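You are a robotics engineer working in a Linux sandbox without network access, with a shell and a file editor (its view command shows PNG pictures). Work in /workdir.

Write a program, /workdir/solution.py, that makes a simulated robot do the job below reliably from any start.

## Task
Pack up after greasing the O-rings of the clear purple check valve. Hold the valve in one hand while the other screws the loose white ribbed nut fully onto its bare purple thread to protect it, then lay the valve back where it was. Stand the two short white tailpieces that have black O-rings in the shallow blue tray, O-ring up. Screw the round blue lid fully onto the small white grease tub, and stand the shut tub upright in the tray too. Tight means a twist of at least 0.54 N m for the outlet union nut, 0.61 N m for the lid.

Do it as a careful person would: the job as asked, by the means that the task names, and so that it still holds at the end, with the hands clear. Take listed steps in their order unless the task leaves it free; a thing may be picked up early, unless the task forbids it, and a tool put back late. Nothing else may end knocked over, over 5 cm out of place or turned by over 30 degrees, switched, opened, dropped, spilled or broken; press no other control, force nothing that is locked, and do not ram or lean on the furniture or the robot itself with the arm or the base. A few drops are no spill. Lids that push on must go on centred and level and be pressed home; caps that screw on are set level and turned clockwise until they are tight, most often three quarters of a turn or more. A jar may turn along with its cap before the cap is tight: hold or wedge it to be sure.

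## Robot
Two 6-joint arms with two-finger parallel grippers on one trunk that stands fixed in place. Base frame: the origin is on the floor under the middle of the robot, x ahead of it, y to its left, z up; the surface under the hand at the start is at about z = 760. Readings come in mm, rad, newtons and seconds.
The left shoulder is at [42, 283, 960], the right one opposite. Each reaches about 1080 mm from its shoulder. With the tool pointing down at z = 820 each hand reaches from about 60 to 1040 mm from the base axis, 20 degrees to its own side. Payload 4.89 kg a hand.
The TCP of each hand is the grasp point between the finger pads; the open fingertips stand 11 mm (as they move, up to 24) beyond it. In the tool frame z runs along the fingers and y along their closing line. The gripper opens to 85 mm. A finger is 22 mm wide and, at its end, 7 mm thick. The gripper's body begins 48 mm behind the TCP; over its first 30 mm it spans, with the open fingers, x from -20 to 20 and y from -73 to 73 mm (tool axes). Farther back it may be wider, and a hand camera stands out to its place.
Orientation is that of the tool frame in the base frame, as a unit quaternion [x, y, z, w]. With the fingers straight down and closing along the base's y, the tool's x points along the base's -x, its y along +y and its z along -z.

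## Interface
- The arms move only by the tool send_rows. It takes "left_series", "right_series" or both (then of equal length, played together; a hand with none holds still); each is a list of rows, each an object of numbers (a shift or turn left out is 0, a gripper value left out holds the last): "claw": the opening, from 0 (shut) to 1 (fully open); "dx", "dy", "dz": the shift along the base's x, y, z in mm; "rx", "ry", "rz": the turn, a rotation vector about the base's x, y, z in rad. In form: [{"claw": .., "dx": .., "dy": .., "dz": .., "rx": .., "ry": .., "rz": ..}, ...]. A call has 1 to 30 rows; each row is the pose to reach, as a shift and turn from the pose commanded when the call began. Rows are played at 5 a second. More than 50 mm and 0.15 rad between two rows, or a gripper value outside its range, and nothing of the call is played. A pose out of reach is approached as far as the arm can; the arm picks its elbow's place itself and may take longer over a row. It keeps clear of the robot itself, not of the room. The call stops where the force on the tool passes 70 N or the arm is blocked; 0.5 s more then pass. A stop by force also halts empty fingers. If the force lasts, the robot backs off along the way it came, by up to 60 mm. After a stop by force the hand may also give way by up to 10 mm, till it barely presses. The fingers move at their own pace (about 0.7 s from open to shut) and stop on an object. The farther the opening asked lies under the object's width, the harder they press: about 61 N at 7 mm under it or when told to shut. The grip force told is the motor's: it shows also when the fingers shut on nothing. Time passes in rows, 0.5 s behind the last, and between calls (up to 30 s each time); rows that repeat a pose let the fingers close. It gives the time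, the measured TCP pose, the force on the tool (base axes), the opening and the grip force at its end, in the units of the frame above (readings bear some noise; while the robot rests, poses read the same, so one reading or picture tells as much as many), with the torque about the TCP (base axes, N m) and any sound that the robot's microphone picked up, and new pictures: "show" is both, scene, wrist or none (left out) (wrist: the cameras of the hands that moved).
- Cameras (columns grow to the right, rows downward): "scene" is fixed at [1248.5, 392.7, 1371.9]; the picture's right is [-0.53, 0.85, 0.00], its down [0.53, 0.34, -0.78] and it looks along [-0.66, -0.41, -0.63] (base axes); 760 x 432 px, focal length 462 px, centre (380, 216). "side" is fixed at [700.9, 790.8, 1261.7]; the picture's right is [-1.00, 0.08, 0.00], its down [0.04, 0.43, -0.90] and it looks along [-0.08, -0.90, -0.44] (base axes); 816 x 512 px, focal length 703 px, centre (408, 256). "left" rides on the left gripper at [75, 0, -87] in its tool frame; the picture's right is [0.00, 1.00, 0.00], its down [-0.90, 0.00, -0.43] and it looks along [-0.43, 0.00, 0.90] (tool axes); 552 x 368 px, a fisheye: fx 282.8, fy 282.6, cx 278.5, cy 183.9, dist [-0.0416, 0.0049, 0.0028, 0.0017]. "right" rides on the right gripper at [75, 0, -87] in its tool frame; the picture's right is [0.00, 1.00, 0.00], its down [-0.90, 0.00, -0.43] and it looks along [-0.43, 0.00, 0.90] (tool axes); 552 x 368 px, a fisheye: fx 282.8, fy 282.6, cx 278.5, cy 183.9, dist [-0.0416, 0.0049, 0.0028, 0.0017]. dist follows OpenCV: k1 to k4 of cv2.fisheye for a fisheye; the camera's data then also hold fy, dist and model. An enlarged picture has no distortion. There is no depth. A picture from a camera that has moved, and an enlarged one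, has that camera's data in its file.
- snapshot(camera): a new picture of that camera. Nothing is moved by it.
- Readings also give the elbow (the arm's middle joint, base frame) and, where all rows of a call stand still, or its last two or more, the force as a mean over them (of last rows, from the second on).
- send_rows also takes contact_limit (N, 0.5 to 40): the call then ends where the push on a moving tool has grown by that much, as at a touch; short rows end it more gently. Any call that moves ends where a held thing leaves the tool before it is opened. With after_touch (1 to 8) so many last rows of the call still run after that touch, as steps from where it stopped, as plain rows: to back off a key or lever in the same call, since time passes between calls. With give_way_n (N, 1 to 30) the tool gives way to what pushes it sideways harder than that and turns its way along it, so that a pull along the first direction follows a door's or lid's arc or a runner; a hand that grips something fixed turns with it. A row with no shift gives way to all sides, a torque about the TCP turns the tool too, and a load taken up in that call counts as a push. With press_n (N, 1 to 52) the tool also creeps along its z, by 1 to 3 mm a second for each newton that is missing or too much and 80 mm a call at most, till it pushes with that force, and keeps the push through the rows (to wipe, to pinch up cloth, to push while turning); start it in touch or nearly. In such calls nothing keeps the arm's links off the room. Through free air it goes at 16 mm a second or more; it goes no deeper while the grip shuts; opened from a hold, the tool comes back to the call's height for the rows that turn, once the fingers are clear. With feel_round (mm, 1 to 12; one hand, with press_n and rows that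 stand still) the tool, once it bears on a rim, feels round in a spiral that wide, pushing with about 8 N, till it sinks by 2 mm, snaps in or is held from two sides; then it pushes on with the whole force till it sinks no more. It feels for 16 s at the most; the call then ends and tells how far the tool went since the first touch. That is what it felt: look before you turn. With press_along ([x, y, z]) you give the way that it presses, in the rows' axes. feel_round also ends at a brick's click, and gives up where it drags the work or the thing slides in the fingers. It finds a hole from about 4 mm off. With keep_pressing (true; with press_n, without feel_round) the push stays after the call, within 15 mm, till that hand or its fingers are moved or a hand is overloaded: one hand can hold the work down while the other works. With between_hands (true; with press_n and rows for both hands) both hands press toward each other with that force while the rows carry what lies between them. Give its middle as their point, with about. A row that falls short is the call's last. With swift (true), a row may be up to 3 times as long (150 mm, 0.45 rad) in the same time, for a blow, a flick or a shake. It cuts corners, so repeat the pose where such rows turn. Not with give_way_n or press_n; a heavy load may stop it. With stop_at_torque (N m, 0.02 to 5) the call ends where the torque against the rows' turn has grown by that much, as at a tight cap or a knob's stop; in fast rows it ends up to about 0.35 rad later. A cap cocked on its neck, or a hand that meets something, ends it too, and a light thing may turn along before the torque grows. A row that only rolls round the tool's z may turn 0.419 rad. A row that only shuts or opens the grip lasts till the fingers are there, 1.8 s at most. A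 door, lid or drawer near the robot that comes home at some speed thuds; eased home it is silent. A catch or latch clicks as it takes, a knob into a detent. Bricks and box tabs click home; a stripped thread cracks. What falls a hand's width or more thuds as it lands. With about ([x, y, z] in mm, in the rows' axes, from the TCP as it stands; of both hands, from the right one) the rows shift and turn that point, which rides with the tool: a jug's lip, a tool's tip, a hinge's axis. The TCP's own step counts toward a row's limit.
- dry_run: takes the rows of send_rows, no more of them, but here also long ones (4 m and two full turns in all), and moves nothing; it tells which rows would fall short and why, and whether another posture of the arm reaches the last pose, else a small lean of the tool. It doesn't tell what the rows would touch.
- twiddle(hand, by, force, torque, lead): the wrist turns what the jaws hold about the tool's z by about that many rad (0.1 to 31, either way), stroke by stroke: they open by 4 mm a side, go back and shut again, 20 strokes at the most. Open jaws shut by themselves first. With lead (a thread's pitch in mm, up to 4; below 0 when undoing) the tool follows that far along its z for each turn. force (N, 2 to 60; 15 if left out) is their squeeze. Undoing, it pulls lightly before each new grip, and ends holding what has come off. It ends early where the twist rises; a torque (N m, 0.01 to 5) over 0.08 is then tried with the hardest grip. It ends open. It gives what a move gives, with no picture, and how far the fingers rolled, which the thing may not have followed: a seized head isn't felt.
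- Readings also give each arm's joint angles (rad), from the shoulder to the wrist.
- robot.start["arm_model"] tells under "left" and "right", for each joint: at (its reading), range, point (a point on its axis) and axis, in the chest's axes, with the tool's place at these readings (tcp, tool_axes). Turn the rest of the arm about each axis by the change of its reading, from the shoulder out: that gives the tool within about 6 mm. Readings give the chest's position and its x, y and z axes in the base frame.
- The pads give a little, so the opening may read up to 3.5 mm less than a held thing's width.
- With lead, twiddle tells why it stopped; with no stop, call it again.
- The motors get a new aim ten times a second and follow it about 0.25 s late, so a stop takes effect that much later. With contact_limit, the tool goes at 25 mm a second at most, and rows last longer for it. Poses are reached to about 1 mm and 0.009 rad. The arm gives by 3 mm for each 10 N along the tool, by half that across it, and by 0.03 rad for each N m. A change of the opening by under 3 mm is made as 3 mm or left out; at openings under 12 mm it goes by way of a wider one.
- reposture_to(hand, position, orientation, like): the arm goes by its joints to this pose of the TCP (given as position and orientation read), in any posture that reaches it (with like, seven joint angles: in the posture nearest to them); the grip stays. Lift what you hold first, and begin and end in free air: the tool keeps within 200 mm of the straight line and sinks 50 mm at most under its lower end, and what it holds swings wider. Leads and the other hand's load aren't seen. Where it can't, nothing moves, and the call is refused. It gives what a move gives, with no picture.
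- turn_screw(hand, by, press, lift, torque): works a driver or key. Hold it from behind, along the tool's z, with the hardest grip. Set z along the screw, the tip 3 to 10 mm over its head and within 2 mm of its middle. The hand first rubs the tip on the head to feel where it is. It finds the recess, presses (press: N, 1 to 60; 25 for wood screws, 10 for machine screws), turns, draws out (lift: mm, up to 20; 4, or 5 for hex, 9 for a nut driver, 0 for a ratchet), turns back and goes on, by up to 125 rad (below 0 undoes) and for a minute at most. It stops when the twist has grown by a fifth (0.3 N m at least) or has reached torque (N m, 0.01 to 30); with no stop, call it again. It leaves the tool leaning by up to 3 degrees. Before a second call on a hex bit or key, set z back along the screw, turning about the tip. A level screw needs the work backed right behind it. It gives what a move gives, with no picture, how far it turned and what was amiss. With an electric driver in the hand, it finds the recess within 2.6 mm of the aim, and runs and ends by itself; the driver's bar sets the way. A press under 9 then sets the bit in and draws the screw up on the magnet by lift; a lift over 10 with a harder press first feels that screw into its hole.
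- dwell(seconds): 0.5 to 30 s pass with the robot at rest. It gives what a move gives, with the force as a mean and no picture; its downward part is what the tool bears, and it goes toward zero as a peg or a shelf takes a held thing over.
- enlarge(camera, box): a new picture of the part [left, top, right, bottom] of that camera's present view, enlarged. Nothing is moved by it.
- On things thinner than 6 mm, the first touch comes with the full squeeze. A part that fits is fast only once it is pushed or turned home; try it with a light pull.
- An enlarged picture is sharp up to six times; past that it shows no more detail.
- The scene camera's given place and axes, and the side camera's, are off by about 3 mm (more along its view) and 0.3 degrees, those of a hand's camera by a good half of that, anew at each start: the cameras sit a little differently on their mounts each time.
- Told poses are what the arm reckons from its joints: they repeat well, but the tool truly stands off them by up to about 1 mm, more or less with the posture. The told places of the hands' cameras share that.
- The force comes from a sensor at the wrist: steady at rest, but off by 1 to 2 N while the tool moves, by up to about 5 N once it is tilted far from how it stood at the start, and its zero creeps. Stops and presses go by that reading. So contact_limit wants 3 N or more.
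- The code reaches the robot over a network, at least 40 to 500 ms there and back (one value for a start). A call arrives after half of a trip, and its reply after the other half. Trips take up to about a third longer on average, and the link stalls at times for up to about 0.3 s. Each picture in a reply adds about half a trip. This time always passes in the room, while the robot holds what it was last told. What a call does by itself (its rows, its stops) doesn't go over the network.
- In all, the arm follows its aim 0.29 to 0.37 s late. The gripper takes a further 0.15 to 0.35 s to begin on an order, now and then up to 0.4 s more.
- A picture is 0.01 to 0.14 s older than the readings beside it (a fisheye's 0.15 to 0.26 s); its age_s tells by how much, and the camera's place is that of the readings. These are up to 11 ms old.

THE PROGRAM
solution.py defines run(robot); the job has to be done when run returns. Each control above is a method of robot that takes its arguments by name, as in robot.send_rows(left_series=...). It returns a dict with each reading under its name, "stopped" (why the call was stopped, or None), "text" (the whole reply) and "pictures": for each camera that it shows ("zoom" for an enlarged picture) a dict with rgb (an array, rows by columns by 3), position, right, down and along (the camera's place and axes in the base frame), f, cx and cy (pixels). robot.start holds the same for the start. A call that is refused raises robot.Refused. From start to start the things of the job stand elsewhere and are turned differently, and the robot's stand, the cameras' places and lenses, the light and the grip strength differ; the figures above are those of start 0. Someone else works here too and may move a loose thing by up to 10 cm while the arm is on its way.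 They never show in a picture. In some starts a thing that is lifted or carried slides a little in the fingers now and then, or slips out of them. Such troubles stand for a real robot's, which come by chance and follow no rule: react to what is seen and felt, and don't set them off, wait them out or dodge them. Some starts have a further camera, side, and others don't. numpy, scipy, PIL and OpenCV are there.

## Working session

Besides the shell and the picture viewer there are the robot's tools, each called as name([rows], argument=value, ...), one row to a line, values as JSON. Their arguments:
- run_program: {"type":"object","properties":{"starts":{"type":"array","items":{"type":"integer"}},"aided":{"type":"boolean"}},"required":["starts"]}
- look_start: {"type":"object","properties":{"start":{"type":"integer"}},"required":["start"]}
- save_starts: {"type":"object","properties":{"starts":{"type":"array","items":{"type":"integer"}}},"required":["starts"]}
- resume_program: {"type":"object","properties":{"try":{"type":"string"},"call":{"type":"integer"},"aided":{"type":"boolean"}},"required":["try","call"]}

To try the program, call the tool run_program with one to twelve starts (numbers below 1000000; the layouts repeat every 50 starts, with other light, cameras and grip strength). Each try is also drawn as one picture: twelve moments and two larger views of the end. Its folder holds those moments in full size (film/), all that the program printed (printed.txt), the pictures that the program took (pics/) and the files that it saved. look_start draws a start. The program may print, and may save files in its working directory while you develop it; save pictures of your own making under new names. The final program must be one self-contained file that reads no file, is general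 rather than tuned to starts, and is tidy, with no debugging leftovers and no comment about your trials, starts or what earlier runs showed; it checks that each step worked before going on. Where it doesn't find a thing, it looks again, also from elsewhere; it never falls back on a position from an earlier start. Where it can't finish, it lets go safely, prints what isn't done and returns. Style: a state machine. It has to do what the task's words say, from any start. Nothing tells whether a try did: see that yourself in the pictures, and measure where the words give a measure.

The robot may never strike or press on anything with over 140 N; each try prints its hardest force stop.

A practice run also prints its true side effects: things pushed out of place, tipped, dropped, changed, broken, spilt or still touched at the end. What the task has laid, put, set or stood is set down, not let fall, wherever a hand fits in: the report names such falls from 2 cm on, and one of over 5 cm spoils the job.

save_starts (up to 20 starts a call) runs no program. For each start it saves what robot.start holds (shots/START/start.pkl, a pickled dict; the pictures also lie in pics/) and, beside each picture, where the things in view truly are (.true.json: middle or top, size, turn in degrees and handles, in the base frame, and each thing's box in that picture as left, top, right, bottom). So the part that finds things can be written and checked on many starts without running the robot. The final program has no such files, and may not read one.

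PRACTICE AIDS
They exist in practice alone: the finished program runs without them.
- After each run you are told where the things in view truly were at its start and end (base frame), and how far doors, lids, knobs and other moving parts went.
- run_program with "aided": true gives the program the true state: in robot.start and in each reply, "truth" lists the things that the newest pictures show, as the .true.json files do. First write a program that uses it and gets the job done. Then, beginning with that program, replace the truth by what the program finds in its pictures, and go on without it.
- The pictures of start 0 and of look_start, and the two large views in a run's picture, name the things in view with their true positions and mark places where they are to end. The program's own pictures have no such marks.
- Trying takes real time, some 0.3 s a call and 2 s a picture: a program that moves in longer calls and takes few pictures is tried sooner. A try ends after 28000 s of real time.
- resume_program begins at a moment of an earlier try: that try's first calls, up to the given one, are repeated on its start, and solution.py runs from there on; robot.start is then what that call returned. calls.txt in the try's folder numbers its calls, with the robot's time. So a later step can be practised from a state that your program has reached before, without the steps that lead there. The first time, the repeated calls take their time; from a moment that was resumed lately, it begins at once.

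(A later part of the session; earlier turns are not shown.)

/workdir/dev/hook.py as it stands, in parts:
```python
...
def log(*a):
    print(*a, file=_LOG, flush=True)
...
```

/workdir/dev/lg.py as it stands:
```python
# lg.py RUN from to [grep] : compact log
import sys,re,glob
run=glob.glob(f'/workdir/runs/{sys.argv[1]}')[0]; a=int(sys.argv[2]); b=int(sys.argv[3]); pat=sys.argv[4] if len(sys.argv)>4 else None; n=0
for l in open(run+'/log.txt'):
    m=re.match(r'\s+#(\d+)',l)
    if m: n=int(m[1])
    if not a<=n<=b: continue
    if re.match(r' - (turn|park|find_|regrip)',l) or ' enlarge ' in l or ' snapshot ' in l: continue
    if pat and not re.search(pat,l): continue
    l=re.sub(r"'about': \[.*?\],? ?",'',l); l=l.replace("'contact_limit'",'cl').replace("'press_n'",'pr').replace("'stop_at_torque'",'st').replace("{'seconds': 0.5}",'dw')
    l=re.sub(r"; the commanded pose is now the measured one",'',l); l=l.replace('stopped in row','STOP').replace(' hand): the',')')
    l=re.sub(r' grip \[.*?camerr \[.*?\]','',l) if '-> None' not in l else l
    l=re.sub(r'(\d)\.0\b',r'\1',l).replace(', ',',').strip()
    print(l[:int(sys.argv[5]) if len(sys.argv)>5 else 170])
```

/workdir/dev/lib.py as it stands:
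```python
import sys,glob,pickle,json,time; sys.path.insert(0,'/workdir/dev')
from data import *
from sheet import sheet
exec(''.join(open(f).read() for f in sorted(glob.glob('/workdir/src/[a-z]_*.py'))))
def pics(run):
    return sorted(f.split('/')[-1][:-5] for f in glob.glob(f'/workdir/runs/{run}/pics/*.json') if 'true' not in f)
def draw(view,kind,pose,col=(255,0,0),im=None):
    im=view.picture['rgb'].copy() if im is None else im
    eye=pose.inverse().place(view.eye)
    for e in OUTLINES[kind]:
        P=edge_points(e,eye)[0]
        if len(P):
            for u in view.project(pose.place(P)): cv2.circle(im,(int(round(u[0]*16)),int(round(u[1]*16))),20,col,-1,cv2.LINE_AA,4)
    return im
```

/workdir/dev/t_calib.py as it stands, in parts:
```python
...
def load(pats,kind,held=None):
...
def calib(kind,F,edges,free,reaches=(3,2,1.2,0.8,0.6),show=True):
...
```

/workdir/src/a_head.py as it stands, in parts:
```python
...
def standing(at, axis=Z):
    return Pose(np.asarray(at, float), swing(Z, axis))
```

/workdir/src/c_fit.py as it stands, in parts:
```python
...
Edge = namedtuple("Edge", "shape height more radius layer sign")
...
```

```bash
cd /workdir && tail -30 runs/009_start1/log.txt | cut -c1-260; cat runs/009_start1/printed.txt
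```

```text
 - park ['left'] #102
   #103 t=243.4 L n=13  p=[470.0, 329.2, 1039.6] F=[-0.4, -0.5, 0.0] T=[0.09, -0.08, -0.02] o=85.1 g=0.2 j6=-0.112 
== stow  #103
 - park ['right'] #103
 - take ['left', 'tailpiece', 0.21] #103
   #104 t=249.5 L n=21  p=[694.7, 87.2, 885.4] F=[0.1, -0.5, 0.0] T=[0.08, -0.01, 0.05] o=65.1 g=0.1 j6=-1.937 
   #105 enlarge {'camera': 'left', 'box': [206, 100, 350, 243]}
   MEASURE tailpiece guess [704.0, 98.0, 760.0] -> [707.26, 99.91, 759.06] z [0.0, 0.0, 1.0] yaw 0.0 support 1.00 TRUE [707.0, 99.0, 776.0] yaw 45.0 tilt 0
   #106 t=251.6 L n=4  p=[706.1, 98.3, 828.4] F=[0.3, -0.6, -0.2] T=[0.11, 0.03, 0.05] o=65.1 g=0.0 j6=-1.965 
   #107 enlarge {'camera': 'left', 'box': [185, 116, 374, 305]}
   MEASURE tailpiece guess [707.3, 99.9, 760.0] -> [707.15, 99.47, 760.12] z [0.0, 0.0, 1.0] yaw 0.0 support 1.00 TRUE [707.0, 99.0, 776.0] yaw 45.0 tilt 0
   #108 t=254.7 L n=9 {'contact_limit': 5.0} p=[705.3, 97.9, 800.9] F=[0.1, -0.3, -0.2] T=[0.08, 0.0, 0.04] o=65.1 g=0.0 j6=-1.965 
   #109 t=257.2 L n=2  p=[705.2, 97.9, 801.0] F=[-0.6, 0.1, 2.3] T=[0.05, -0.14, 0.03] o=49.3 g=42.4 j6=-1.965 
   #110 t=258.3 L n=1  p=[704.9, 97.9, 829.1] F=[0.5, -0.4, -1.0] T=[0.09, 0.01, 0.01] o=49.3 g=41.8 j6=-1.965 
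      ~ inlet tailpiece [706.0, 99.0, 804.0] yaw 45.0 tilt 0 in left [-3.7, 0.1, 24.9]
   #111 t=262.4 L n=15  p=[905.3, 106.7, 910.4] F=[-0.1, -0.6, -0.6] T=[0.1, -0.04, 0.03] o=48.8 g=40.7 j6=-2.232 
      ~ inlet tailpiece [906.0, 107.0, 891.0] yaw 32.0 tilt 1 in left [-3.3, 0.1, 19.1]
   #112 enlarge {'camera': 'left', 'box': [200, 23, 481, 304]}
   MEASURE tray guess [952.0, 70.5, 760.0] -> [956.15, 69.83, 759.38] z [0.0, 0.0, 1.0] yaw 100.4 support 0.78 TRUE [955.0, 68.0, 764.0] yaw 100.0 tilt None
 - set_down ['left', ''] #112
   #113 t=264.4 L n=3  p=[918.6, 114.7, 850.3] F=[-0.3, -0.6, -0.1] T=[0.1, -0.06, 0.04] o=48.8 g=41.1 j6=-2.244 
      ~ inlet tailpiece [919.0, 115.0, 830.0] yaw 32.0 tilt 1 in left [-3.8, -0.1, 20.0]
   #114 t=267.7 L n=12 {'contact_limit': 4.0} p=[919.4, 114.1, 809.1] F=[0.1, -0.7, -0.7] T=[0.13, -0.01, 0.04] o=48.8 g=40.8 j6=-2.244 
      ~ inlet tailpiece [920.0, 114.0, 789.0] yaw 32.0 tilt 1 in left [-3.8, 0.4, 19.7]
   #115 t=270.6 L n=10 {'contact_limit': 4.0} p=[919.6, 114.3, 800.0] F=[-0.3, 0.1, 3.4] T=[0.04, 0.05, 0.02] o=48.8 g=40.8 j6=-2.244 
      ~ inlet tailpiece [920.0, 115.0, 780.0] yaw 32.0 tilt 1 in left [-3.4, -0.4, 19.7]
   #116 t=272.1 L n=3  p=[919.1, 114.1, 847.8] F=[0.0, -0.4, -0.6] T=[0.08, -0.04, 0.01] o=48.8 g=41.1 j6=-2.244 
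      ~ inlet tailpiece [920.0, 115.0, 828.0] yaw 32.0 tilt 1 in left [-2.9, -0.2, 19.6]
 ! set_down: the tailpiece did not come to rest where it should
 ! stow: the tailpiece did not come to rest where it should
stow: the tailpiece did not come to rest where it should
END t 272.1 calls 116 cpu 20.3
```

```bash
cd /workdir && tail -22 runs/009_start2/log.txt | cut -c1-220; echo; tail -22 runs/009_start6/log.txt | cut -c1-220
```

```text
      ~ outlet union nut [704.0, -69.0, 791.0] yaw 111.0 tilt 90 in left [-37.7, -0.5, 5.0]
   #105 t=258.8 L n=2  p=[668.6, -82.4, 859.0] F=[0.3, -0.6, -0.6] T=[0.07, 0.03, 0.0] o=72.0 g=0.0 j6=0.892 
      ~ clear check valve [645.0, -87.0, 791.0] yaw 111.0 tilt 90
      ~ outlet union nut [703.0, -66.0, 791.0] yaw 111.0 tilt 90
 - park ['left'] #105
   #106 t=262.5 L n=13  p=[469.3, 329.9, 1040.4] F=[0.4, 0.4, 0.2] T=[-0.04, 0.04, -0.02] o=85.2 g=0.1 j6=-0.108 
      ~ clear check valve [647.0, -90.0, 791.0] yaw 111.0 tilt 90
      ~ outlet union nut [704.0, -69.0, 791.0] yaw 111.0 tilt 90
== stow  #106
 - park ['right'] #106
 - take ['left', 'tailpiece', 0.1] #106
   #107 t=267.2 L n=14  p=[674.7, 70.6, 884.6] F=[-0.2, 0.0, 0.0] T=[-0.01, -0.03, 0.01] o=66.0 g=0.0 j6=1.588 
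   #108 enlarge {'camera': 'left', 'box': [206, 92, 351, 238]}
   MEASURE tailpiece guess [672.0, 64.0, 760.0] -> [671.31, 64.35, 759.82] z [0.0, 0.0, 1.0] yaw 0.0 support 1.00 TRUE [672.0, 63.0, 776.0] yaw 45.0 tilt 0
   #109 t=269.8 L n=4  p=[671.3, 65.9, 828.2] F=[0.0, 0.6, -0.2] T=[-0.09, -0.01, 0.0] o=66.0 g=0.0 j6=1.606 
   #110 enlarge {'camera': 'left', 'box': [180, 104, 373, 297]}
   MEASURE tailpiece guess [671.3, 64.4, 760.0] -> [671.29, 64.48, 760.62] z [0.0, 0.0, 1.0] yaw 0.0 support 1.00 TRUE [672.0, 63.0, 776.0] yaw 45.0 tilt 0
   #111 t=273.2 L n=9 {'contact_limit': 5.0} p=[672.2, 65.1, 799.2] F=[-0.4, 0.1, 0.8] T=[-0.01, -0.07, 0.02] o=66.0 g=0.0 j6=1.607 
   #112 t=275.2 L n=2  p=[672.2, 65.1, 799.5] F=[-0.3, 0.3, 0.3] T=[-0.04, -0.03, 0.01] o=49.2 g=59.0 j6=1.607 
   #113 t=276.4 L n=1  p=[671.9, 65.1, 828.5] F=[-0.3, 0.0, 0.3] T=[0.0, -0.04, -0.02] o=49.2 g=59.0 j6=1.607 
      ~ inlet tailpiece [671.0, 64.0, 805.0] yaw 45.0 tilt 0 in left [-1.1, 0.6, 23.5]
 ! stow: the left hand cannot reach [870.  96. 931.]

   #180 t=358.4 R n=0 {'seconds': 0.5} p=[469.4, -329.8, 1040.4] F=[-0.3, 0.0, 0.1] T=[-0.01, -0.02, 0.0] o=85.2 g=0.2 j6=-0.105 
   #181 t=360.6 L n=19 {'contact_limit': 4.0} p=[484.8, -19.8, 825.1] F=[-0.6, 0.9, 1.0] T=[-0.14, -0.09, 0.01] o=54.0 g=51.8 j6=2.855 ["stopped in row 8 (left hand): the force on the tool changed by as much as was asked
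      ~ lid [484.0, -18.0, 810.0] yaw -38.0 tilt 0 in left [-1.8, -0.6, 15.1]
   #182 t=368.3 L n=3 {'press_n': 10.0, 'feel_round': 4.0} p=[483.6, -15.2, 816.7] F=[-0.4, 1.1, 1.6] T=[-0.11, -0.06, 0.0] o=54.0 g=51.7 j6=2.852 ['the left tool went since the first touch: [-1.4, 4.7, -8.3]', 'stopped 
      ~ grease tub [482.0, -14.0, 781.0] yaw 115.0 tilt 0 in left [-1.9, 0.5, 35.7]
      ~ lid [482.0, -14.0, 802.0] yaw -38.0 tilt 0 in left [-1.9, 0.5, 14.7]
     depth 7.36 roll -2.85 turned 0.00 grip [-2.17, 0.01, 21.06] z [-0.001, -0.001, -1.0] camerr [0.19, -0.79, 0.08] -> None
 - turn [2.8, 0.14] #182
   #183 t=373.0 L n=20 {'about': [-1.4, 1.7, -21.1], 'press_n': 20.0, 'stop_at_torque': 0.4} p=[481.5, -13.3, 814.8] F=[-1.2, 3.2, 18.6] T=[0.05, 0.2, 0.05] o=54.3 g=51.7 j6=0.052 
      ~ lid [483.0, -14.0, 800.0] yaw 161.0 tilt 0 in left [-1.6, 0.2, 14.8]
     depth 9.25 roll -0.05 turned 2.80 grip [-2.17, 0.01, 21.06] z [-0.001, -0.001, -1.0] camerr [0.19, -0.79, 0.08] -> False
 - turn [2.8, 0.14] #183
   #184 t=377.6 L n=20 {'about': [1.9, -1.2, -21.1], 'press_n': 20.0, 'stop_at_torque': 0.4} p=[484.9, -15.2, 814.1] F=[-3.5, -1.4, 19.9] T=[0.11, 0.04, 0.16] o=54.3 g=51.4 j6=-2.742 
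     depth 9.98 roll 2.74 turned 5.59 grip [-2.17, 0.01, 21.06] z [-0.001, -0.001, -1.0] camerr [0.19, -0.79, 0.08] -> False
== hold_tub  #184
   #185 t=384.3 L n=30  p=[576.4, 19.5, 975.2] F=[-0.2, -0.3, -0.7] T=[0.06, -0.03, -0.04] o=54.0 g=51.1 j6=0.738 
      ~ grease tub [578.0, 20.0, 943.0] yaw -114.0 tilt 1 in left [-1.6, -0.2, 32.2]
      ~ lid [578.0, 20.0, 961.0] yaw -152.0 tilt 1 in left [-1.7, -0.1, 14.2]
   #186 t=387.4 L n=11  p=[610.2, 29.3, 1032.6] F=[-0.4, 0.9, -1.3] T=[-0.14, -0.06, -0.04] o=54.0 g=51.7 j6=2.005 
      ~ grease tub [610.0, 31.0, 1000.0] yaw -39.0 tilt 1 in left [-1.5, 0.3, 32.6]
      ~ lid [610.0, 31.0, 1018.0] yaw -78.0 tilt 1 in left [-1.6, 0.2, 14.6]
 ! hold_tub: the right hand cannot reach [486. -55. 990.]
```

```bash
cd /workdir && python dev/lg.py 009_start3 0 400 '^==|^ !|depth|SURVEY|~ |HELD' 150 | awk 'NR>8' | cut -c1-150 | head -190
```

```text
== take_valve  #14
~ clear check valve [691,-55,854] yaw 110 tilt 90 in left [12.8,1.1,0.1]
~ clear check valve [585,-14,977] yaw 55 tilt 1 in left [12.9,0,-0.5]
== take_nut  #24
~ outlet union nut [862,-83,775] yaw 45 tilt 0 in right [2.4,0.1,7.8]
~ outlet union nut [862,-83,813] yaw 45 tilt 0 in right [2.4,0.1,8.6]
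~ outlet union nut [768,-61,1106] yaw 45 tilt 0 in right [2.6,-0.2,8.4]
== set_nut  #32
~ outlet union nut [657,-3,1105] yaw 32 tilt 1 in right [2.7,0.1,8.3]
HELD valve end guess [585.7,-14.5,980.8] -> [576.07,-7.64,977.91] z [0.17,-0.129,0.977] support 0.47 TRUE [585,-14,977] yaw 55 tilt 1
~ outlet union nut [516,-27,1101] yaw -148 tilt 0 in right [3.1,0,8.2]
HELD valve end guess [576.1,-7.6,977.9] -> [584.32,-15.17,976.82] z [-0.003,-0.014,1] support 0.78 TRUE [585,-14,977] yaw 55 tilt 1
depth -46.96 roll -2.81 turned 0.00 grip [0.39,0.07,22.8] z [-0.003,-0.005,-1] camerr [-1.33,-0.07,2.45] -> None
HELD held nut guess [513.3,-27.4,1086.4] -> [516.08,-27.55,1086.88] z [-0.005,-0.001,1] support 0.81 TRUE [516,-27,1101] yaw -148 tilt 0
depth -47.43 roll -2.81 turned 0.00 grip [3.07,0.06,22.31] z [-0.007,-0.004,-1] camerr [-1.33,-0.07,2.45] -> None
~ outlet union nut [585,-17,1084] yaw -148 tilt 1 in right [2.7,-0,8.7]
~ outlet union nut [585,-15,1061] yaw -148 tilt 1 in right [2.6,-0.2,8.3]
~ outlet union nut [586,-16,1062] yaw -148 tilt 1 in right [3,-0.2,8]
~ clear check valve [585,-14,975] yaw 55 tilt 1 in left [13.5,-0.1,-0.8]
~ outlet union nut [586,-16,1053] yaw -148 tilt 1 in left [-64.5,-1.2,0.9] in right [2.5,-0.1,8.7]
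~ clear check valve [585,-13,973] yaw 55 tilt 1 in left [13.2,0.3,-1.1]
~ outlet union nut [585,-14,1045] yaw -148 tilt 1 in left [-58.8,-0.5,-0.8] in right [2.5,-0.3,8.1]
depth 5.35 roll -2.85 turned 0.00 grip [3.07,0.06,22.31] z [-0.007,-0.004,-1] camerr [-1.33,-0.07,2.45] -> None
== screw_nut  #44
~ outlet union nut [585,-14,1042] yaw -29 tilt 1 in left [-56.9,-0.6,-1.2] in right [3.2,-0.3,7.8]
depth 7.55 roll 1.35 turned 4.20 -> False
depth 8.14 roll 2.85 turned 5.70 -> False
HELD held nut guess [585.5,-14.1,1027.2] -> [585.57,-14.77,1027.57] z [-0.005,-0.01,1] support 0.90 TRUE [585,-14,1042] yaw -115 tilt 1
depth 8.46 roll -2.85 turned 5.70 grip [-0.3,-0.03,21.93] z [0,0.002,-1] camerr [-1.33,-0.07,2.45] -> None
~ outlet union nut [585,-14,1039] yaw 5 tilt 1 in left [-53.7,-0.2,-1] in right [0.7,-0.1,7.7]
depth 10.46 roll 1.34 turned 9.89 -> False
depth 11.16 roll 2.86 turned 11.40 -> False
HELD held nut guess [585.2,-14.1,1024.2] -> [585.75,-14.47,1024.92] z [-0.012,-0.005,1] support 0.88 TRUE [585,-14,1039] yaw -82 tilt 0
depth 11.02 roll -2.86 turned 11.40 grip [0.41,0.1,22.58] z [-0.004,-0.007,-1] camerr [-1.33,-0.07,2.45] -> None
~ clear check valve [585,-13,972] yaw 55 tilt 2 in left [13.2,0.3,-1.2]
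~ outlet union nut [586,-15,1036] yaw 38 tilt 2 in left [-50.8,0,0.6] in right [-0.1,0.4,9]
depth 12.71 roll 1.34 turned 15.61 -> False
depth 13.61 roll 2.85 turned 17.11 -> False
HELD held nut guess [585.2,-14.4,1021.6] -> [586.02,-14.49,1022.03] z [-0.007,-0.009,1] support 0.86 TRUE [585,-14,1036] yaw -48 tilt 1
depth 13.91 roll -2.85 turned 17.11 grip [-0.46,0.1,22.47] z [-0.002,-0.007,-1] camerr [-1.33,-0.07,2.45] -> None
depth 14.98 roll -0.96 turned 19.00 -> False
depth 15.70 roll 0.03 turned 19.99 -> False
depth 15.90 roll 1.02 turned 20.98 -> False
depth 16.21 roll 1.68 turned 21.64 -> True
depth 16.21 roll 1.68 turned 21.64 grip [-0.46,0.1,22.47] z [-0.002,-0.007,-1] camerr [-1.33,-0.07,2.45] -> None
depth 16.21 roll 1.72 turned 21.68 -> False
depth 16.21 roll 1.75 turned 21.71 -> False
depth 16.31 roll 1.78 turned 21.73 -> False
depth 16.31 roll 1.80 turned 21.75 -> False
depth 16.41 roll 1.82 turned 21.77 -> False
depth 16.31 roll 1.85 turned 21.79 -> False
depth 16.31 roll 1.88 turned 21.81 -> False
depth 16.31 roll 1.90 turned 21.83 -> False
depth 16.31 roll 1.93 turned 21.85 -> False
depth 16.31 roll 1.95 turned 21.87 -> False
depth 16.31 roll 1.97 turned 21.89 -> False
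depth 16.31 roll 2.00 turned 21.91 -> False
depth 16.41 roll 2.02 turned 21.93 -> False
depth 16.41 roll 2.04 turned 21.95 -> False
depth 16.41 roll 2.04 turned 21.95 -> True
== lay_valve  #101
~ clear check valve [694,-53,930] yaw 111 tilt 91 in left [12.8,0.4,0.1]
~ outlet union nut [751,-31,928] yaw 112 tilt 91 in left [-48.3,0.6,2]
~ clear check valve [695,-53,836] yaw 111 tilt 91 in left [12.5,0.5,0]
~ outlet union nut [752,-32,834] yaw 112 tilt 91 in left [-48.2,-0.3,1.8]
~ clear check valve [693,-54,797] yaw 112 tilt 91 in left [13.6,0.1,-0.1]
~ outlet union nut [750,-31,795] yaw 112 tilt 91 in left [-47.9,0.5,1.7]
~ clear check valve [694,-54,793] yaw 111 tilt 91 in left [13.5,-0.5,0.1]
~ outlet union nut [751,-32,791] yaw 112 tilt 91 in left [-47.6,-0.4,2.2]
~ clear check valve [695,-54,791] yaw 111 tilt 90 in left [12.5,-0.9,2.1]
== stow  #108
~ outlet tailpiece [820,-184,805] yaw 45 tilt 0 in left [-5.3,-0.3,24.7]
~ outlet tailpiece [886,113,886] yaw 75 tilt 0 in left [-6,-0.2,23.6]
~ outlet tailpiece [907,89,825] yaw 75 tilt 0 in left [-5.1,-0.4,24.6]
~ outlet tailpiece [906,89,785] yaw 75 tilt 0 in left [-5.9,-0.3,24.2]
~ outlet tailpiece [906,89,780] yaw 75 tilt 0 in left [-5.6,-0,24.4]
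== stow  #122
~ inlet tailpiece [706,98,805] yaw 45 tilt 0 in left [-3.6,0.6,24]
~ inlet tailpiece [844,82,899] yaw -142 tilt 33 in left [-2.6,0.9,24]
~ inlet tailpiece [942,61,886] yaw 95 tilt 0 in left [-3.4,0.2,24.2]
~ inlet tailpiece [960,61,825] yaw 95 tilt 0 in left [-3.8,0.3,23.9]
~ inlet tailpiece [961,61,785] yaw 95 tilt 0 in left [-3.3,-0.6,23.8]
~ inlet tailpiece [961,61,780] yaw 95 tilt 0 in left [-3.6,-0.7,24.3]
== take_lid  #137
~ lid [587,120,795] yaw 45 tilt 0 in left [1.4,-0.6,14.1]
== set_lid  #148
~ lid [701,180,886] yaw -174 tilt 0 in left [1.7,0.1,15.2]
~ lid [567,234,886] yaw 4 tilt 0 in left [1.1,0.5,15.2]
depth -75.90 roll -2.80 turned 0.00 grip [0.64,0.02,22.3] z [-0.002,-0.002,-1] camerr [-1.93,-0.36,1.34] -> None
HELD lid guess [566.7,234.6,878.9] -> [567.38,232.92,879.46] z [-0.002,0.009,1] support 0.94 TRUE [567,234,886] yaw 4 tilt 0
depth -76.46 roll -2.80 turned 0.00 grip [1.92,0.01,21.75] z [-0.004,-0.001,-1] camerr [-1.93,-0.36,1.34] -> None
~ lid [634,203,840] yaw 4 tilt 0 in left [1.5,-0.2,14.7]
~ lid [633,204,818] yaw 4 tilt 0 in left [1,0.4,14.6]
~ lid [633,204,802] yaw 4 tilt 0 in left [0.9,0.5,14.7]
depth 8.05 roll -2.85 turned 0.00 grip [1.92,0.01,21.75] z [-0.004,-0.001,-1] camerr [-1.93,-0.36,1.34] -> None
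~ grease tub [635,204,781] yaw 127 tilt 0 in left [1.5,0,33.8]
~ lid [635,204,800] yaw -156 tilt 0 in left [1.3,0,14.8]
depth 9.97 roll -0.05 turned 2.80 -> False
depth 10.84 roll 2.74 turned 5.59 -> False
== hold_tub  #161
~ grease tub [621,96,955] yaw -95 tilt 0 in left [1.1,-0.4,32.2]
~ lid [621,96,972] yaw -109 tilt 0 in left [1.1,-0.3,15.2]
~ grease tub [621,69,999] yaw -42 tilt 0 in left [1.4,-0.6,32.8]
~ lid [621,69,1017] yaw -56 tilt 0 in left [1.4,-0.6,14.8]
HELD lid guess [620.4,68.5,1010.1] -> [620.65,66.18,1011.15] z [0.005,-0.077,0.997] support 0.89 TRUE [621,69,1017] yaw -56 tilt 0
depth -208.15 roll -2.00 turned 5.59 grip [4.28,-0.01,20.67] z [0.08,0.001,-0.997] camerr [-1.93,-0.36,1.34] -> None
~ grease tub [620,72,998] yaw -42 tilt 4 in left [1.4,-0.5,32.2] in right [-7.7,1.8,66.4]
~ lid [620,74,1015] yaw -56 tilt 4 in left [0.7,-0.6,15.1]
== screw_lid  #168
depth 11.36 roll -1.94 turned 5.61 -> True
depth 11.36 roll -1.94 turned 5.61 grip [4.28,-0.01,20.67] z [0.08,0.001,-0.997] camerr [-1.93,-0.36,1.34] -> None
depth 11.35 roll -1.91 turned 5.65 -> False
depth 11.45 roll -1.87 turned 5.68 -> False
depth 11.45 roll -1.84 turned 5.71 -> False
depth 11.66 roll -1.82 turned 5.73 -> False
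depth 11.65 roll -1.79 turned 5.76 -> False
depth 11.56 roll -1.76 turned 5.79 -> False
depth 11.36 roll -1.74 turned 5.81 -> False
depth 11.45 roll -1.72 turned 5.83 -> False
depth 11.47 roll -1.70 turned 5.85 -> False
depth 11.47 roll -1.70 turned 5.85 -> True
HELD lid guess [620.1,69.4,1008.8] -> [620.39,69.34,1008.88] z [-0.002,0.004,1] support 0.91 TRUE [621,73,1015] yaw -72 tilt 4
depth 11.42 roll -1.70 turned 5.85 grip [4.32,-0.04,20.63] z [0.075,0.005,-0.997] camerr [-1.93,-0.36,1.34] -> None
~ grease tub [620,73,825] yaw -45 tilt 4 in left [0.8,0.2,32.2]
~ lid [620,74,843] yaw -72 tilt 4 in left [1.1,0.5,14.2]
~ grease tub [621,72,784] yaw -46 tilt 4 in left [0.9,0,32.8]
~ lid [621,73,802] yaw -72 tilt 4 in left [1.3,0.3,14.7]
~ grease tub [621,72,781] yaw -47 tilt 0 in left [0.5,0.2,34.4]
~ lid [621,72,799] yaw -74 tilt 0 in left [1.8,0.3,16.5]
== stow  #196
~ grease tub [622,72,810] yaw -46 tilt 0 in left [-10.6,-0.1,31]
~ lid [622,72,828] yaw -73 tilt 0 in left [-1.8,-0.1,15.2]
~ grease tub [919,26,878] yaw -26 tilt 0 in left [-10.6,0.1,30.5]
~ lid [919,26,895] yaw -53 tilt 0 in left [-2.3,0.1,15.6]
~ grease tub [928,-2,830] yaw -26 tilt 0 in left [-10.2,-0.3,31.1]
~ lid [928,-2,848] yaw -53 tilt 0 in left [-1.5,-0.2,15.4]
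~ grease tub [928,-1,790] yaw -26 tilt 0 in left [-10.9,-0.5,30.8]
~ lid [928,-1,808] yaw -53 tilt 0 in left [-2.2,-0.5,15]
~ grease tub [928,-2,785] yaw -26 tilt 0 in left [-10.3,-0.1,31.7]
~ lid [928,-2,803] yaw -53 tilt 0 in left [-1.5,-0.1,16]
== inspect  #210
SURVEY valve valve [704.7,-46.2,790.5] [-0.89,-0.45,0] TRUE [695,-54,791] yaw 111 tilt 90
SURVEY tailpiece tailpiece [960,56,760] [0,0,1] TRUE [961,61,780] yaw 95 tilt 0
SURVEY tailpiece tailpiece [904,86,760] [0,0,1] TRUE [906,89,780] yaw 75 tilt 0
SURVEY tub tub [924,12,760] [0,0,1] TRUE [928,-2,785] yaw -26 tilt 0
SURVEY tray tray [936.8,44.5,760] [0,0,1] TRUE [938,42,764] yaw -83 tilt None
```

```bash
cd /workdir && for s in 1 2 3 4 5 6 7 8; do echo "--- $s"; python - <<EOF
import re
L=open('runs/009_start$s/log.txt').read().split('\n')
intight=False;T=[];side='R'
for l in L:
    if l.startswith('== '): st=l.split()[1]
    if l.startswith(' - tighten'): intight=True;T=[]
    m=re.match(r'\s+#(\d+) t=(\S+) (L|R) n=(\d+) (\{.*?\})? ?p=(\[.*?\]) F=(\[.*?\]) T=(\[.*?\])',l)
    if m and intight:
        if int(m[4])>0: side=m[3]
        if m[3]==side and int(m[4])==0: T.append(eval(m[8])[2])
    if intight and 'depth' in l and ('-> True' in l or l.rstrip().endswith('False')) and False: pass
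    if intight and (l.startswith('== ') or l.startswith(' - run_down') or l.startswith(' - check')): intight=False; print(st,side,T)
for l in L:
    if 'HELD' in l or 'MEASURE' in l:
        m=re.search(r'(HELD|MEASURE) (.*?) guess (\[.*?\]) -> (\[.*?\]) z (\[.*?\]).* support (\S+) TRUE (\[.*?\]) yaw \S+ tilt (\S+)',l)
        if m and m[1]=='HELD':
            import numpy as np
            z=np.array(eval(m[5])); t=np.degrees(np.arccos(min(1,z[2]))); t=np.degrees(np.hypot(z[0],z[1]))
            if abs(t-float(m[8]))>2 or float(m[6])<0.7: print('   ',m[2],'sup',m[6],'tilt',round(t,1),'true',m[8], np.round(np.array(eval(m[4]))-eval(m[7]),1))
EOF
done
```

```text
--- 1
lay_valve R [0.35, 0.46, 0.46, 0.47, 0.37, 0.6, 0.6, 0.75, 0.7, 0.84]
--- 2
lay_valve R [0.28, 0.17, 0.16, 0.26, 0.53, 0.54, 0.5, 0.46, 0.5, 0.66, 0.62, 0.64, 0.88]
--- 3
lay_valve R [0.12, 0.41, 0.52, 0.32, 0.44, 0.32, 0.68, 0.62, 0.73, 0.53, 0.83, 0.58, 0.8, 0.91]
screw_lid L [0.42, 0.5, 0.57, 0.65, 0.7, 0.77, 0.83, 0.88, 0.94]
    valve end sup 0.47 tilt 12.2 true 1 [-8.9  6.4  0.9]
    lid sup 0.89 tilt 4.4 true 0 [-0.4 -2.8 -5.9]
    lid sup 0.91 tilt 0.3 true 4 [-0.6 -3.7 -6.1]
--- 4
lay_valve R [0.33, 0.42, 0.43, 0.53, 0.5, 0.56, 0.52, 0.72, 0.59, 0.65, 0.84]
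screw_lid L [0.45, 0.51, 0.59, 0.63, 0.7, 0.76, 0.83, 0.89, 0.87, 0.91]
    lid sup 0.91 tilt 4.2 true 1 [-1.7 -2.8 -6.1]
    lid sup 0.94 tilt 0.2 true 5 [-2.8 -3.  -6. ]
--- 5
lay_valve R [0.34, 0.14, 0.23, 0.31, 0.54, 0.59, 0.63, 0.52, 0.7, 0.78, 0.81]
screw_lid L [0.39, 0.47, 0.54, 0.62, 0.67, 0.74, 0.82, 0.87, 0.95]
    lid sup 0.86 tilt 4.2 true 0 [-1.6  0.4 -7. ]
    lid sup 0.89 tilt 1.5 true 6 [-1.8 -2.7 -5.9]
--- 6
lay_valve R [0.1, 0.11, 0.3, 0.34, 0.26, 0.61, 0.43, 0.62, 0.38, 0.64, 0.39, 0.6, 0.67, 0.8]
    valve end sup 0.69 tilt 2.0 true 1 [ 0.3 -1.6 -8.5]
--- 7
lay_valve R [0.34, 0.27, 0.36, 0.61, 0.59, 0.69, 0.71, 0.77, 0.73, 0.78, 0.72, 0.78, 0.66, 0.78, 0.83, 0.67, 0.81, 0.76, 0.42, 0.52, 0.41, 0.34, 0.3, 0.72, 0.92]
screw_lid L [0.45, 0.52, 0.59, 0.67, 0.72, 0.8, 0.84, 0.87, 0.91, 0.92]
    lid sup 0.90 tilt 6.0 true 2 [ 0.9 -2.8 -5.5]
    lid sup 0.93 tilt 0.4 true 4 [-0.5 -3.2 -5.4]
--- 8
lay_valve R [0.23, 0.34, 0.22, 0.56, 0.37, 0.61, 0.61, 0.68, 0.62, 0.75, 0.79, 0.81]
screw_lid L [0.6, 0.66, 0.73, 0.8, 0.87, 0.93]
    lid sup 0.83 tilt 9.2 true 0 [ 0.2  0.3 -6.5]
    lid sup 0.93 tilt 0.3 true 5 [-0.5 -1.1 -6.2]
```

View /workdir/runs/009_start3/film.png

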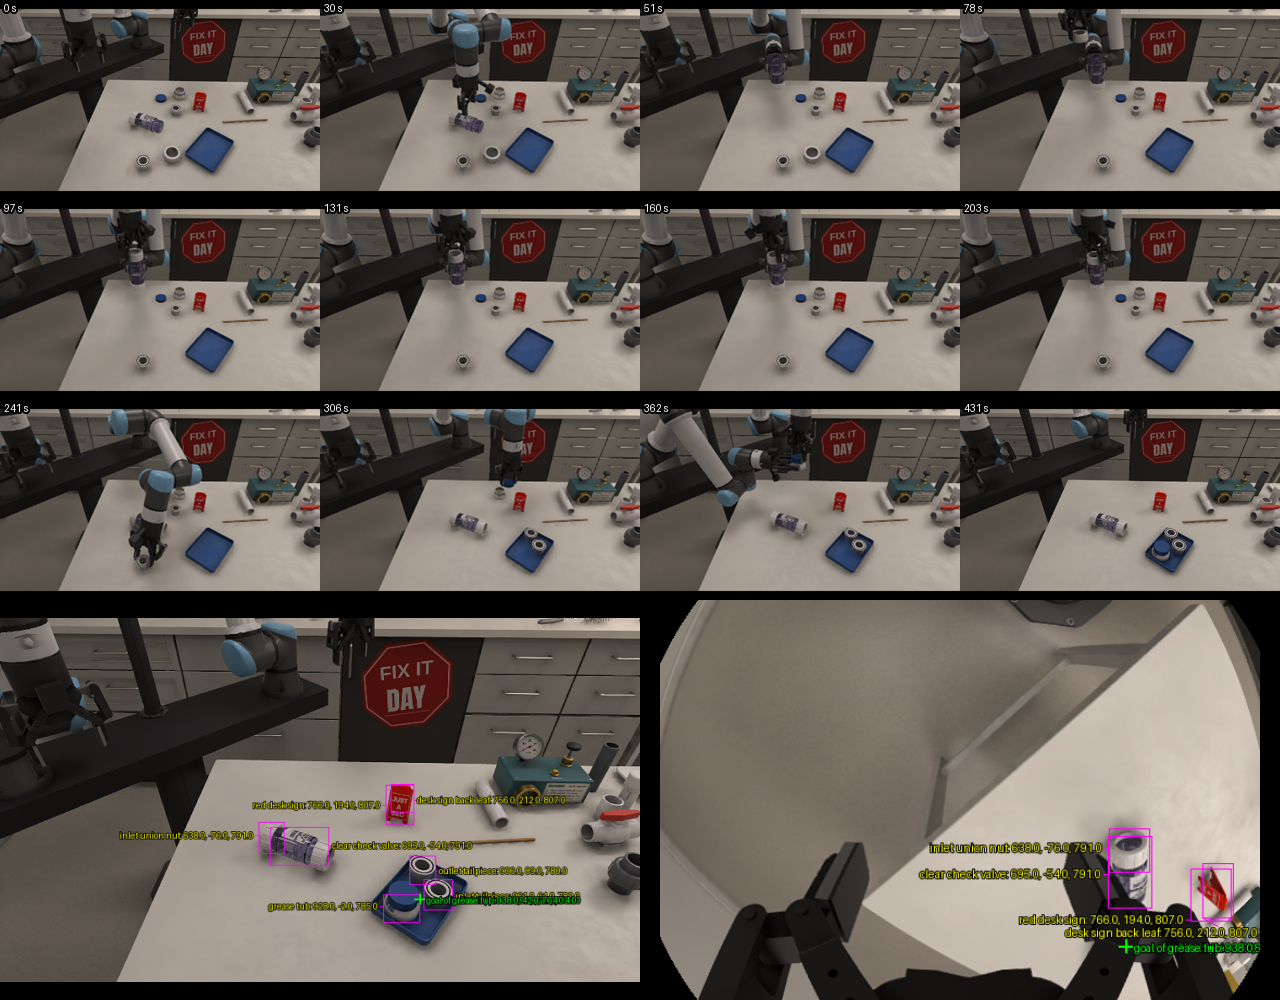

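```bash
cd /workdir/dev && python t_show.py 009_start3,009_start8,009_start7 lid 400 && cat t_calib.py
```

```text
18
# joint calibration of an outline against truth: calib(kind, runs, edges, free)
from t_show import *
from scipy.optimize import least_squares
NAME={'valve end':('clear check valve',0),'valve':('clear check valve',0),'nut':('outlet union nut',14.5),'held nut':('outlet union nut',14.5),'lid':('lid',7.5),'open tub':('grease tub',21.5),'tub':('grease tub',21.5)}
def load(pats,kind,held=None):
    out=[]
    for pat in pats:
        for run in sorted(r.split('/')[-1] for r in glob.glob(f'/workdir/runs/{pat}')):
            for f in fits(run):
                if f['kind']==kind and (held is None or bool(f.get('held'))==held):
                    n,h=NAME[kind]; t=f['truth'].get(n)
                    if t and t['tilt']<=1:
                        f['true']=standing(np.array(t['centre'])-h*Z); out.append(f)
    return out
def calib(kind,F,edges,free,reaches=(3,2,1.2,0.8,0.6),show=True):
    edges=list(edges); off=np.zeros((len(F),3))
    for reach in reaches:
        rows=[]
        for i,f in enumerate(F):
            pose=f['true'].shifted(off[i]); v=f['view']
            for k,e in enumerate(edges):
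                OUTLINES['_']=[e]
                try: w,a,o=find_edges(v,'_',pose,reach,None)
                except ValueError: continue
                ok=~np.isnan(o); w,a,o=w[ok],a[ok],o[ok]
                if not len(w): continue
                px=v.project(w); rad=unit((w-pose.at)*[1,1,0])
                S=np.stack([np.sum((v.project(w+1e-3*m)-px)*a,1)/1e-3 for m in (X,Y,Z,rad)],1)
                J=np.zeros((len(w),3*len(F)+2*len(edges))); J[:,3*i:3*i+3]=S[:,:3]; J[:,3*len(F)+2*k]=S[:,2]; J[:,3*len(F)+2*k+1]=S[:,3]
                rows.append((J,o,np.full(len(o),k)))
        J,o,K=[np.concatenate(c) for c in zip(*rows)]
        prior=np.r_[np.full(3*len(F),1/1.2),np.array([[1/3 if 'h' in fr else 1e3,1/3 if 'r' in fr else 1e3] for fr in free]).ravel()]
        x0=np.r_[off.ravel(),np.zeros(2*len(edges))]; d=np.zeros(J.shape[1])
        for _ in range(10):
            w=1/0.25**2/(1+((o-J@d)/(0.35*reach))**2)**2
            d=np.linalg.solve(J.T@(J*w[:,None])+np.diag(prior**2),J.T@(w*o)-prior**2*x0)
        off+=d[:3*len(F)].reshape(-1,3); de=d[3*len(F):].reshape(-1,2)
        edges=[e._replace(height=round(e.height+a,2),radius=round(e.radius+b,2)) for e,(a,b) in zip(edges,de)]
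    res=o-J@d
    for k,e in enumerate(edges): print(tuple(map(lambda v:float(v) if isinstance(v,np.floating) else v,e)),'n',(K==k).sum(),'in.3',np.mean(np.abs(res[K==k])<0.3).round(2),'mad',np.median(np.abs(res[K==k])).round(3))
    print('offset mean',off.mean(0).round(2),'sd',off.std(0).round(2))
    OUTLINES['_']=edges
    if show: sheet([cv2.resize(draw(f['view'],'_',f['true'].shifted(o_)),(530,530),interpolation=cv2.INTER_AREA) for f,o_ in list(zip(F,off))[:3]],3,'/workdir/view/a.png')
    return edges,off
```

View /workdir/view/a.png

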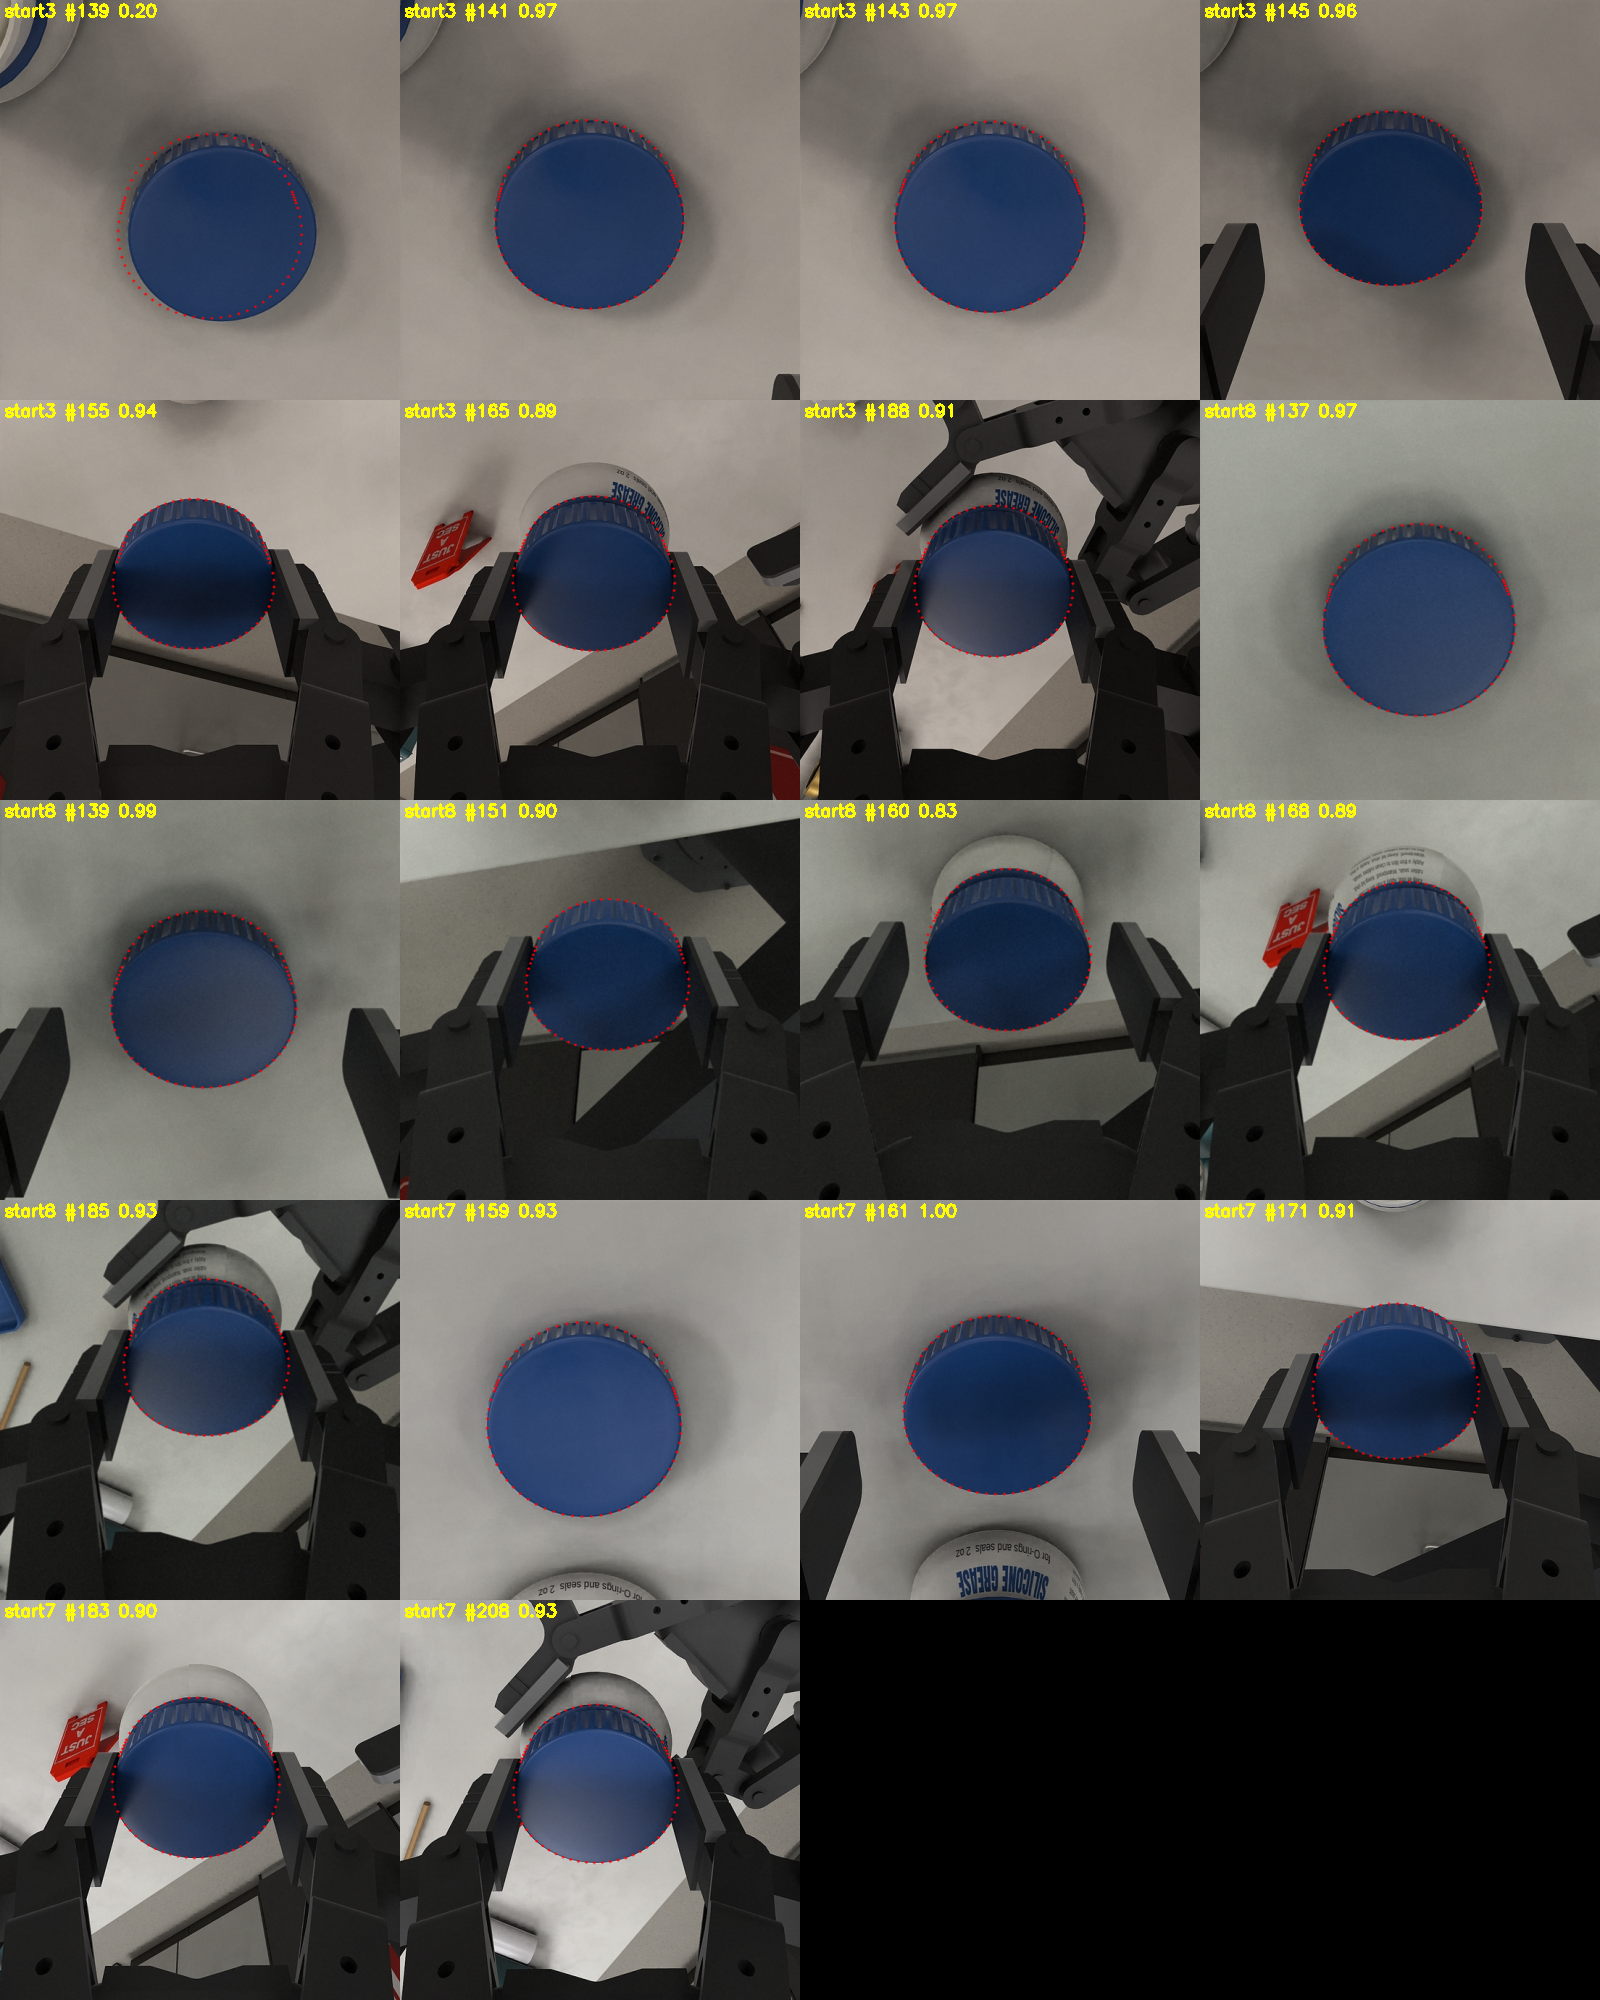

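```bash
cd /workdir/dev && cat > t_c2.py <<'EOF'
from t_calib import *
F=[]
for f in load(['009*'],'lid',True):
    t=f['truth']['grease tub']; l=f['truth']['lid']
    if np.linalg.norm(np.array(t['centre'])-l['centre'])<19.5 and t['tilt']<=1:
        f['true']=standing(np.array(t['centre'])-21.5*Z); F.append(f)
F+=load(['009*'],'tub')
print(len(F),[f['run'][-1]+'#'+str(f['n']) for f in F])
E=[Edge("rim", 46.0, 1, 26.7, "blue", -1), Edge("rim", 26.0, -1, 27.2, "blue", -1), Edge("flank", 33.0, 44.0, 26.7, "blue", -1), Edge("rim",8.0,-1,32.0,"light",0)]
e,off=calib('tub',F,E,['','h','','h'],reaches=(3,3,2,1.2,0.8,0.6))
print(off.round(1))
EOF
python t_c2.py
```

```text
12 ['3#165', '4#171', '3#198', '3#200', '4#206', '4#208', '5#193', '5#195', '7#218', '7#220', '8#195', '8#197']
('rim', 46.0, 1, 26.7, 'blue', -1) n 579 in.3 0.99 mad 0.025
('rim', 27.71, -1, 27.2, 'blue', -1) n 127 in.3 0.96 mad 0.063
('flank', 33.0, 44.0, 26.7, 'blue', -1) n 74 in.3 0.8 mad 0.135
('rim', 3.29, -1, 32.0, 'light', 0) n 114 in.3 0.94 mad 0.084
offset mean [-0.93 -0.32  1.67] sd [1.1  1.03 0.38]
[[-0.4 -1.1  1.2]
 [-1.8 -1.1  1. ]
 [ 0.1 -1.6  2.1]
 [ 0.3 -1.4  1.6]
 [-3.1 -0.5  2.4]
 [-3.  -0.8  2. ]
 [-1.2  0.9  2. ]
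 [-1.1  0.9  1.5]
 [ 0.1 -0.8  1.7]
 [-0.  -0.8  1.8]
 [-0.7  1.4  1.3]
 [-0.4  1.1  1.5]]
```

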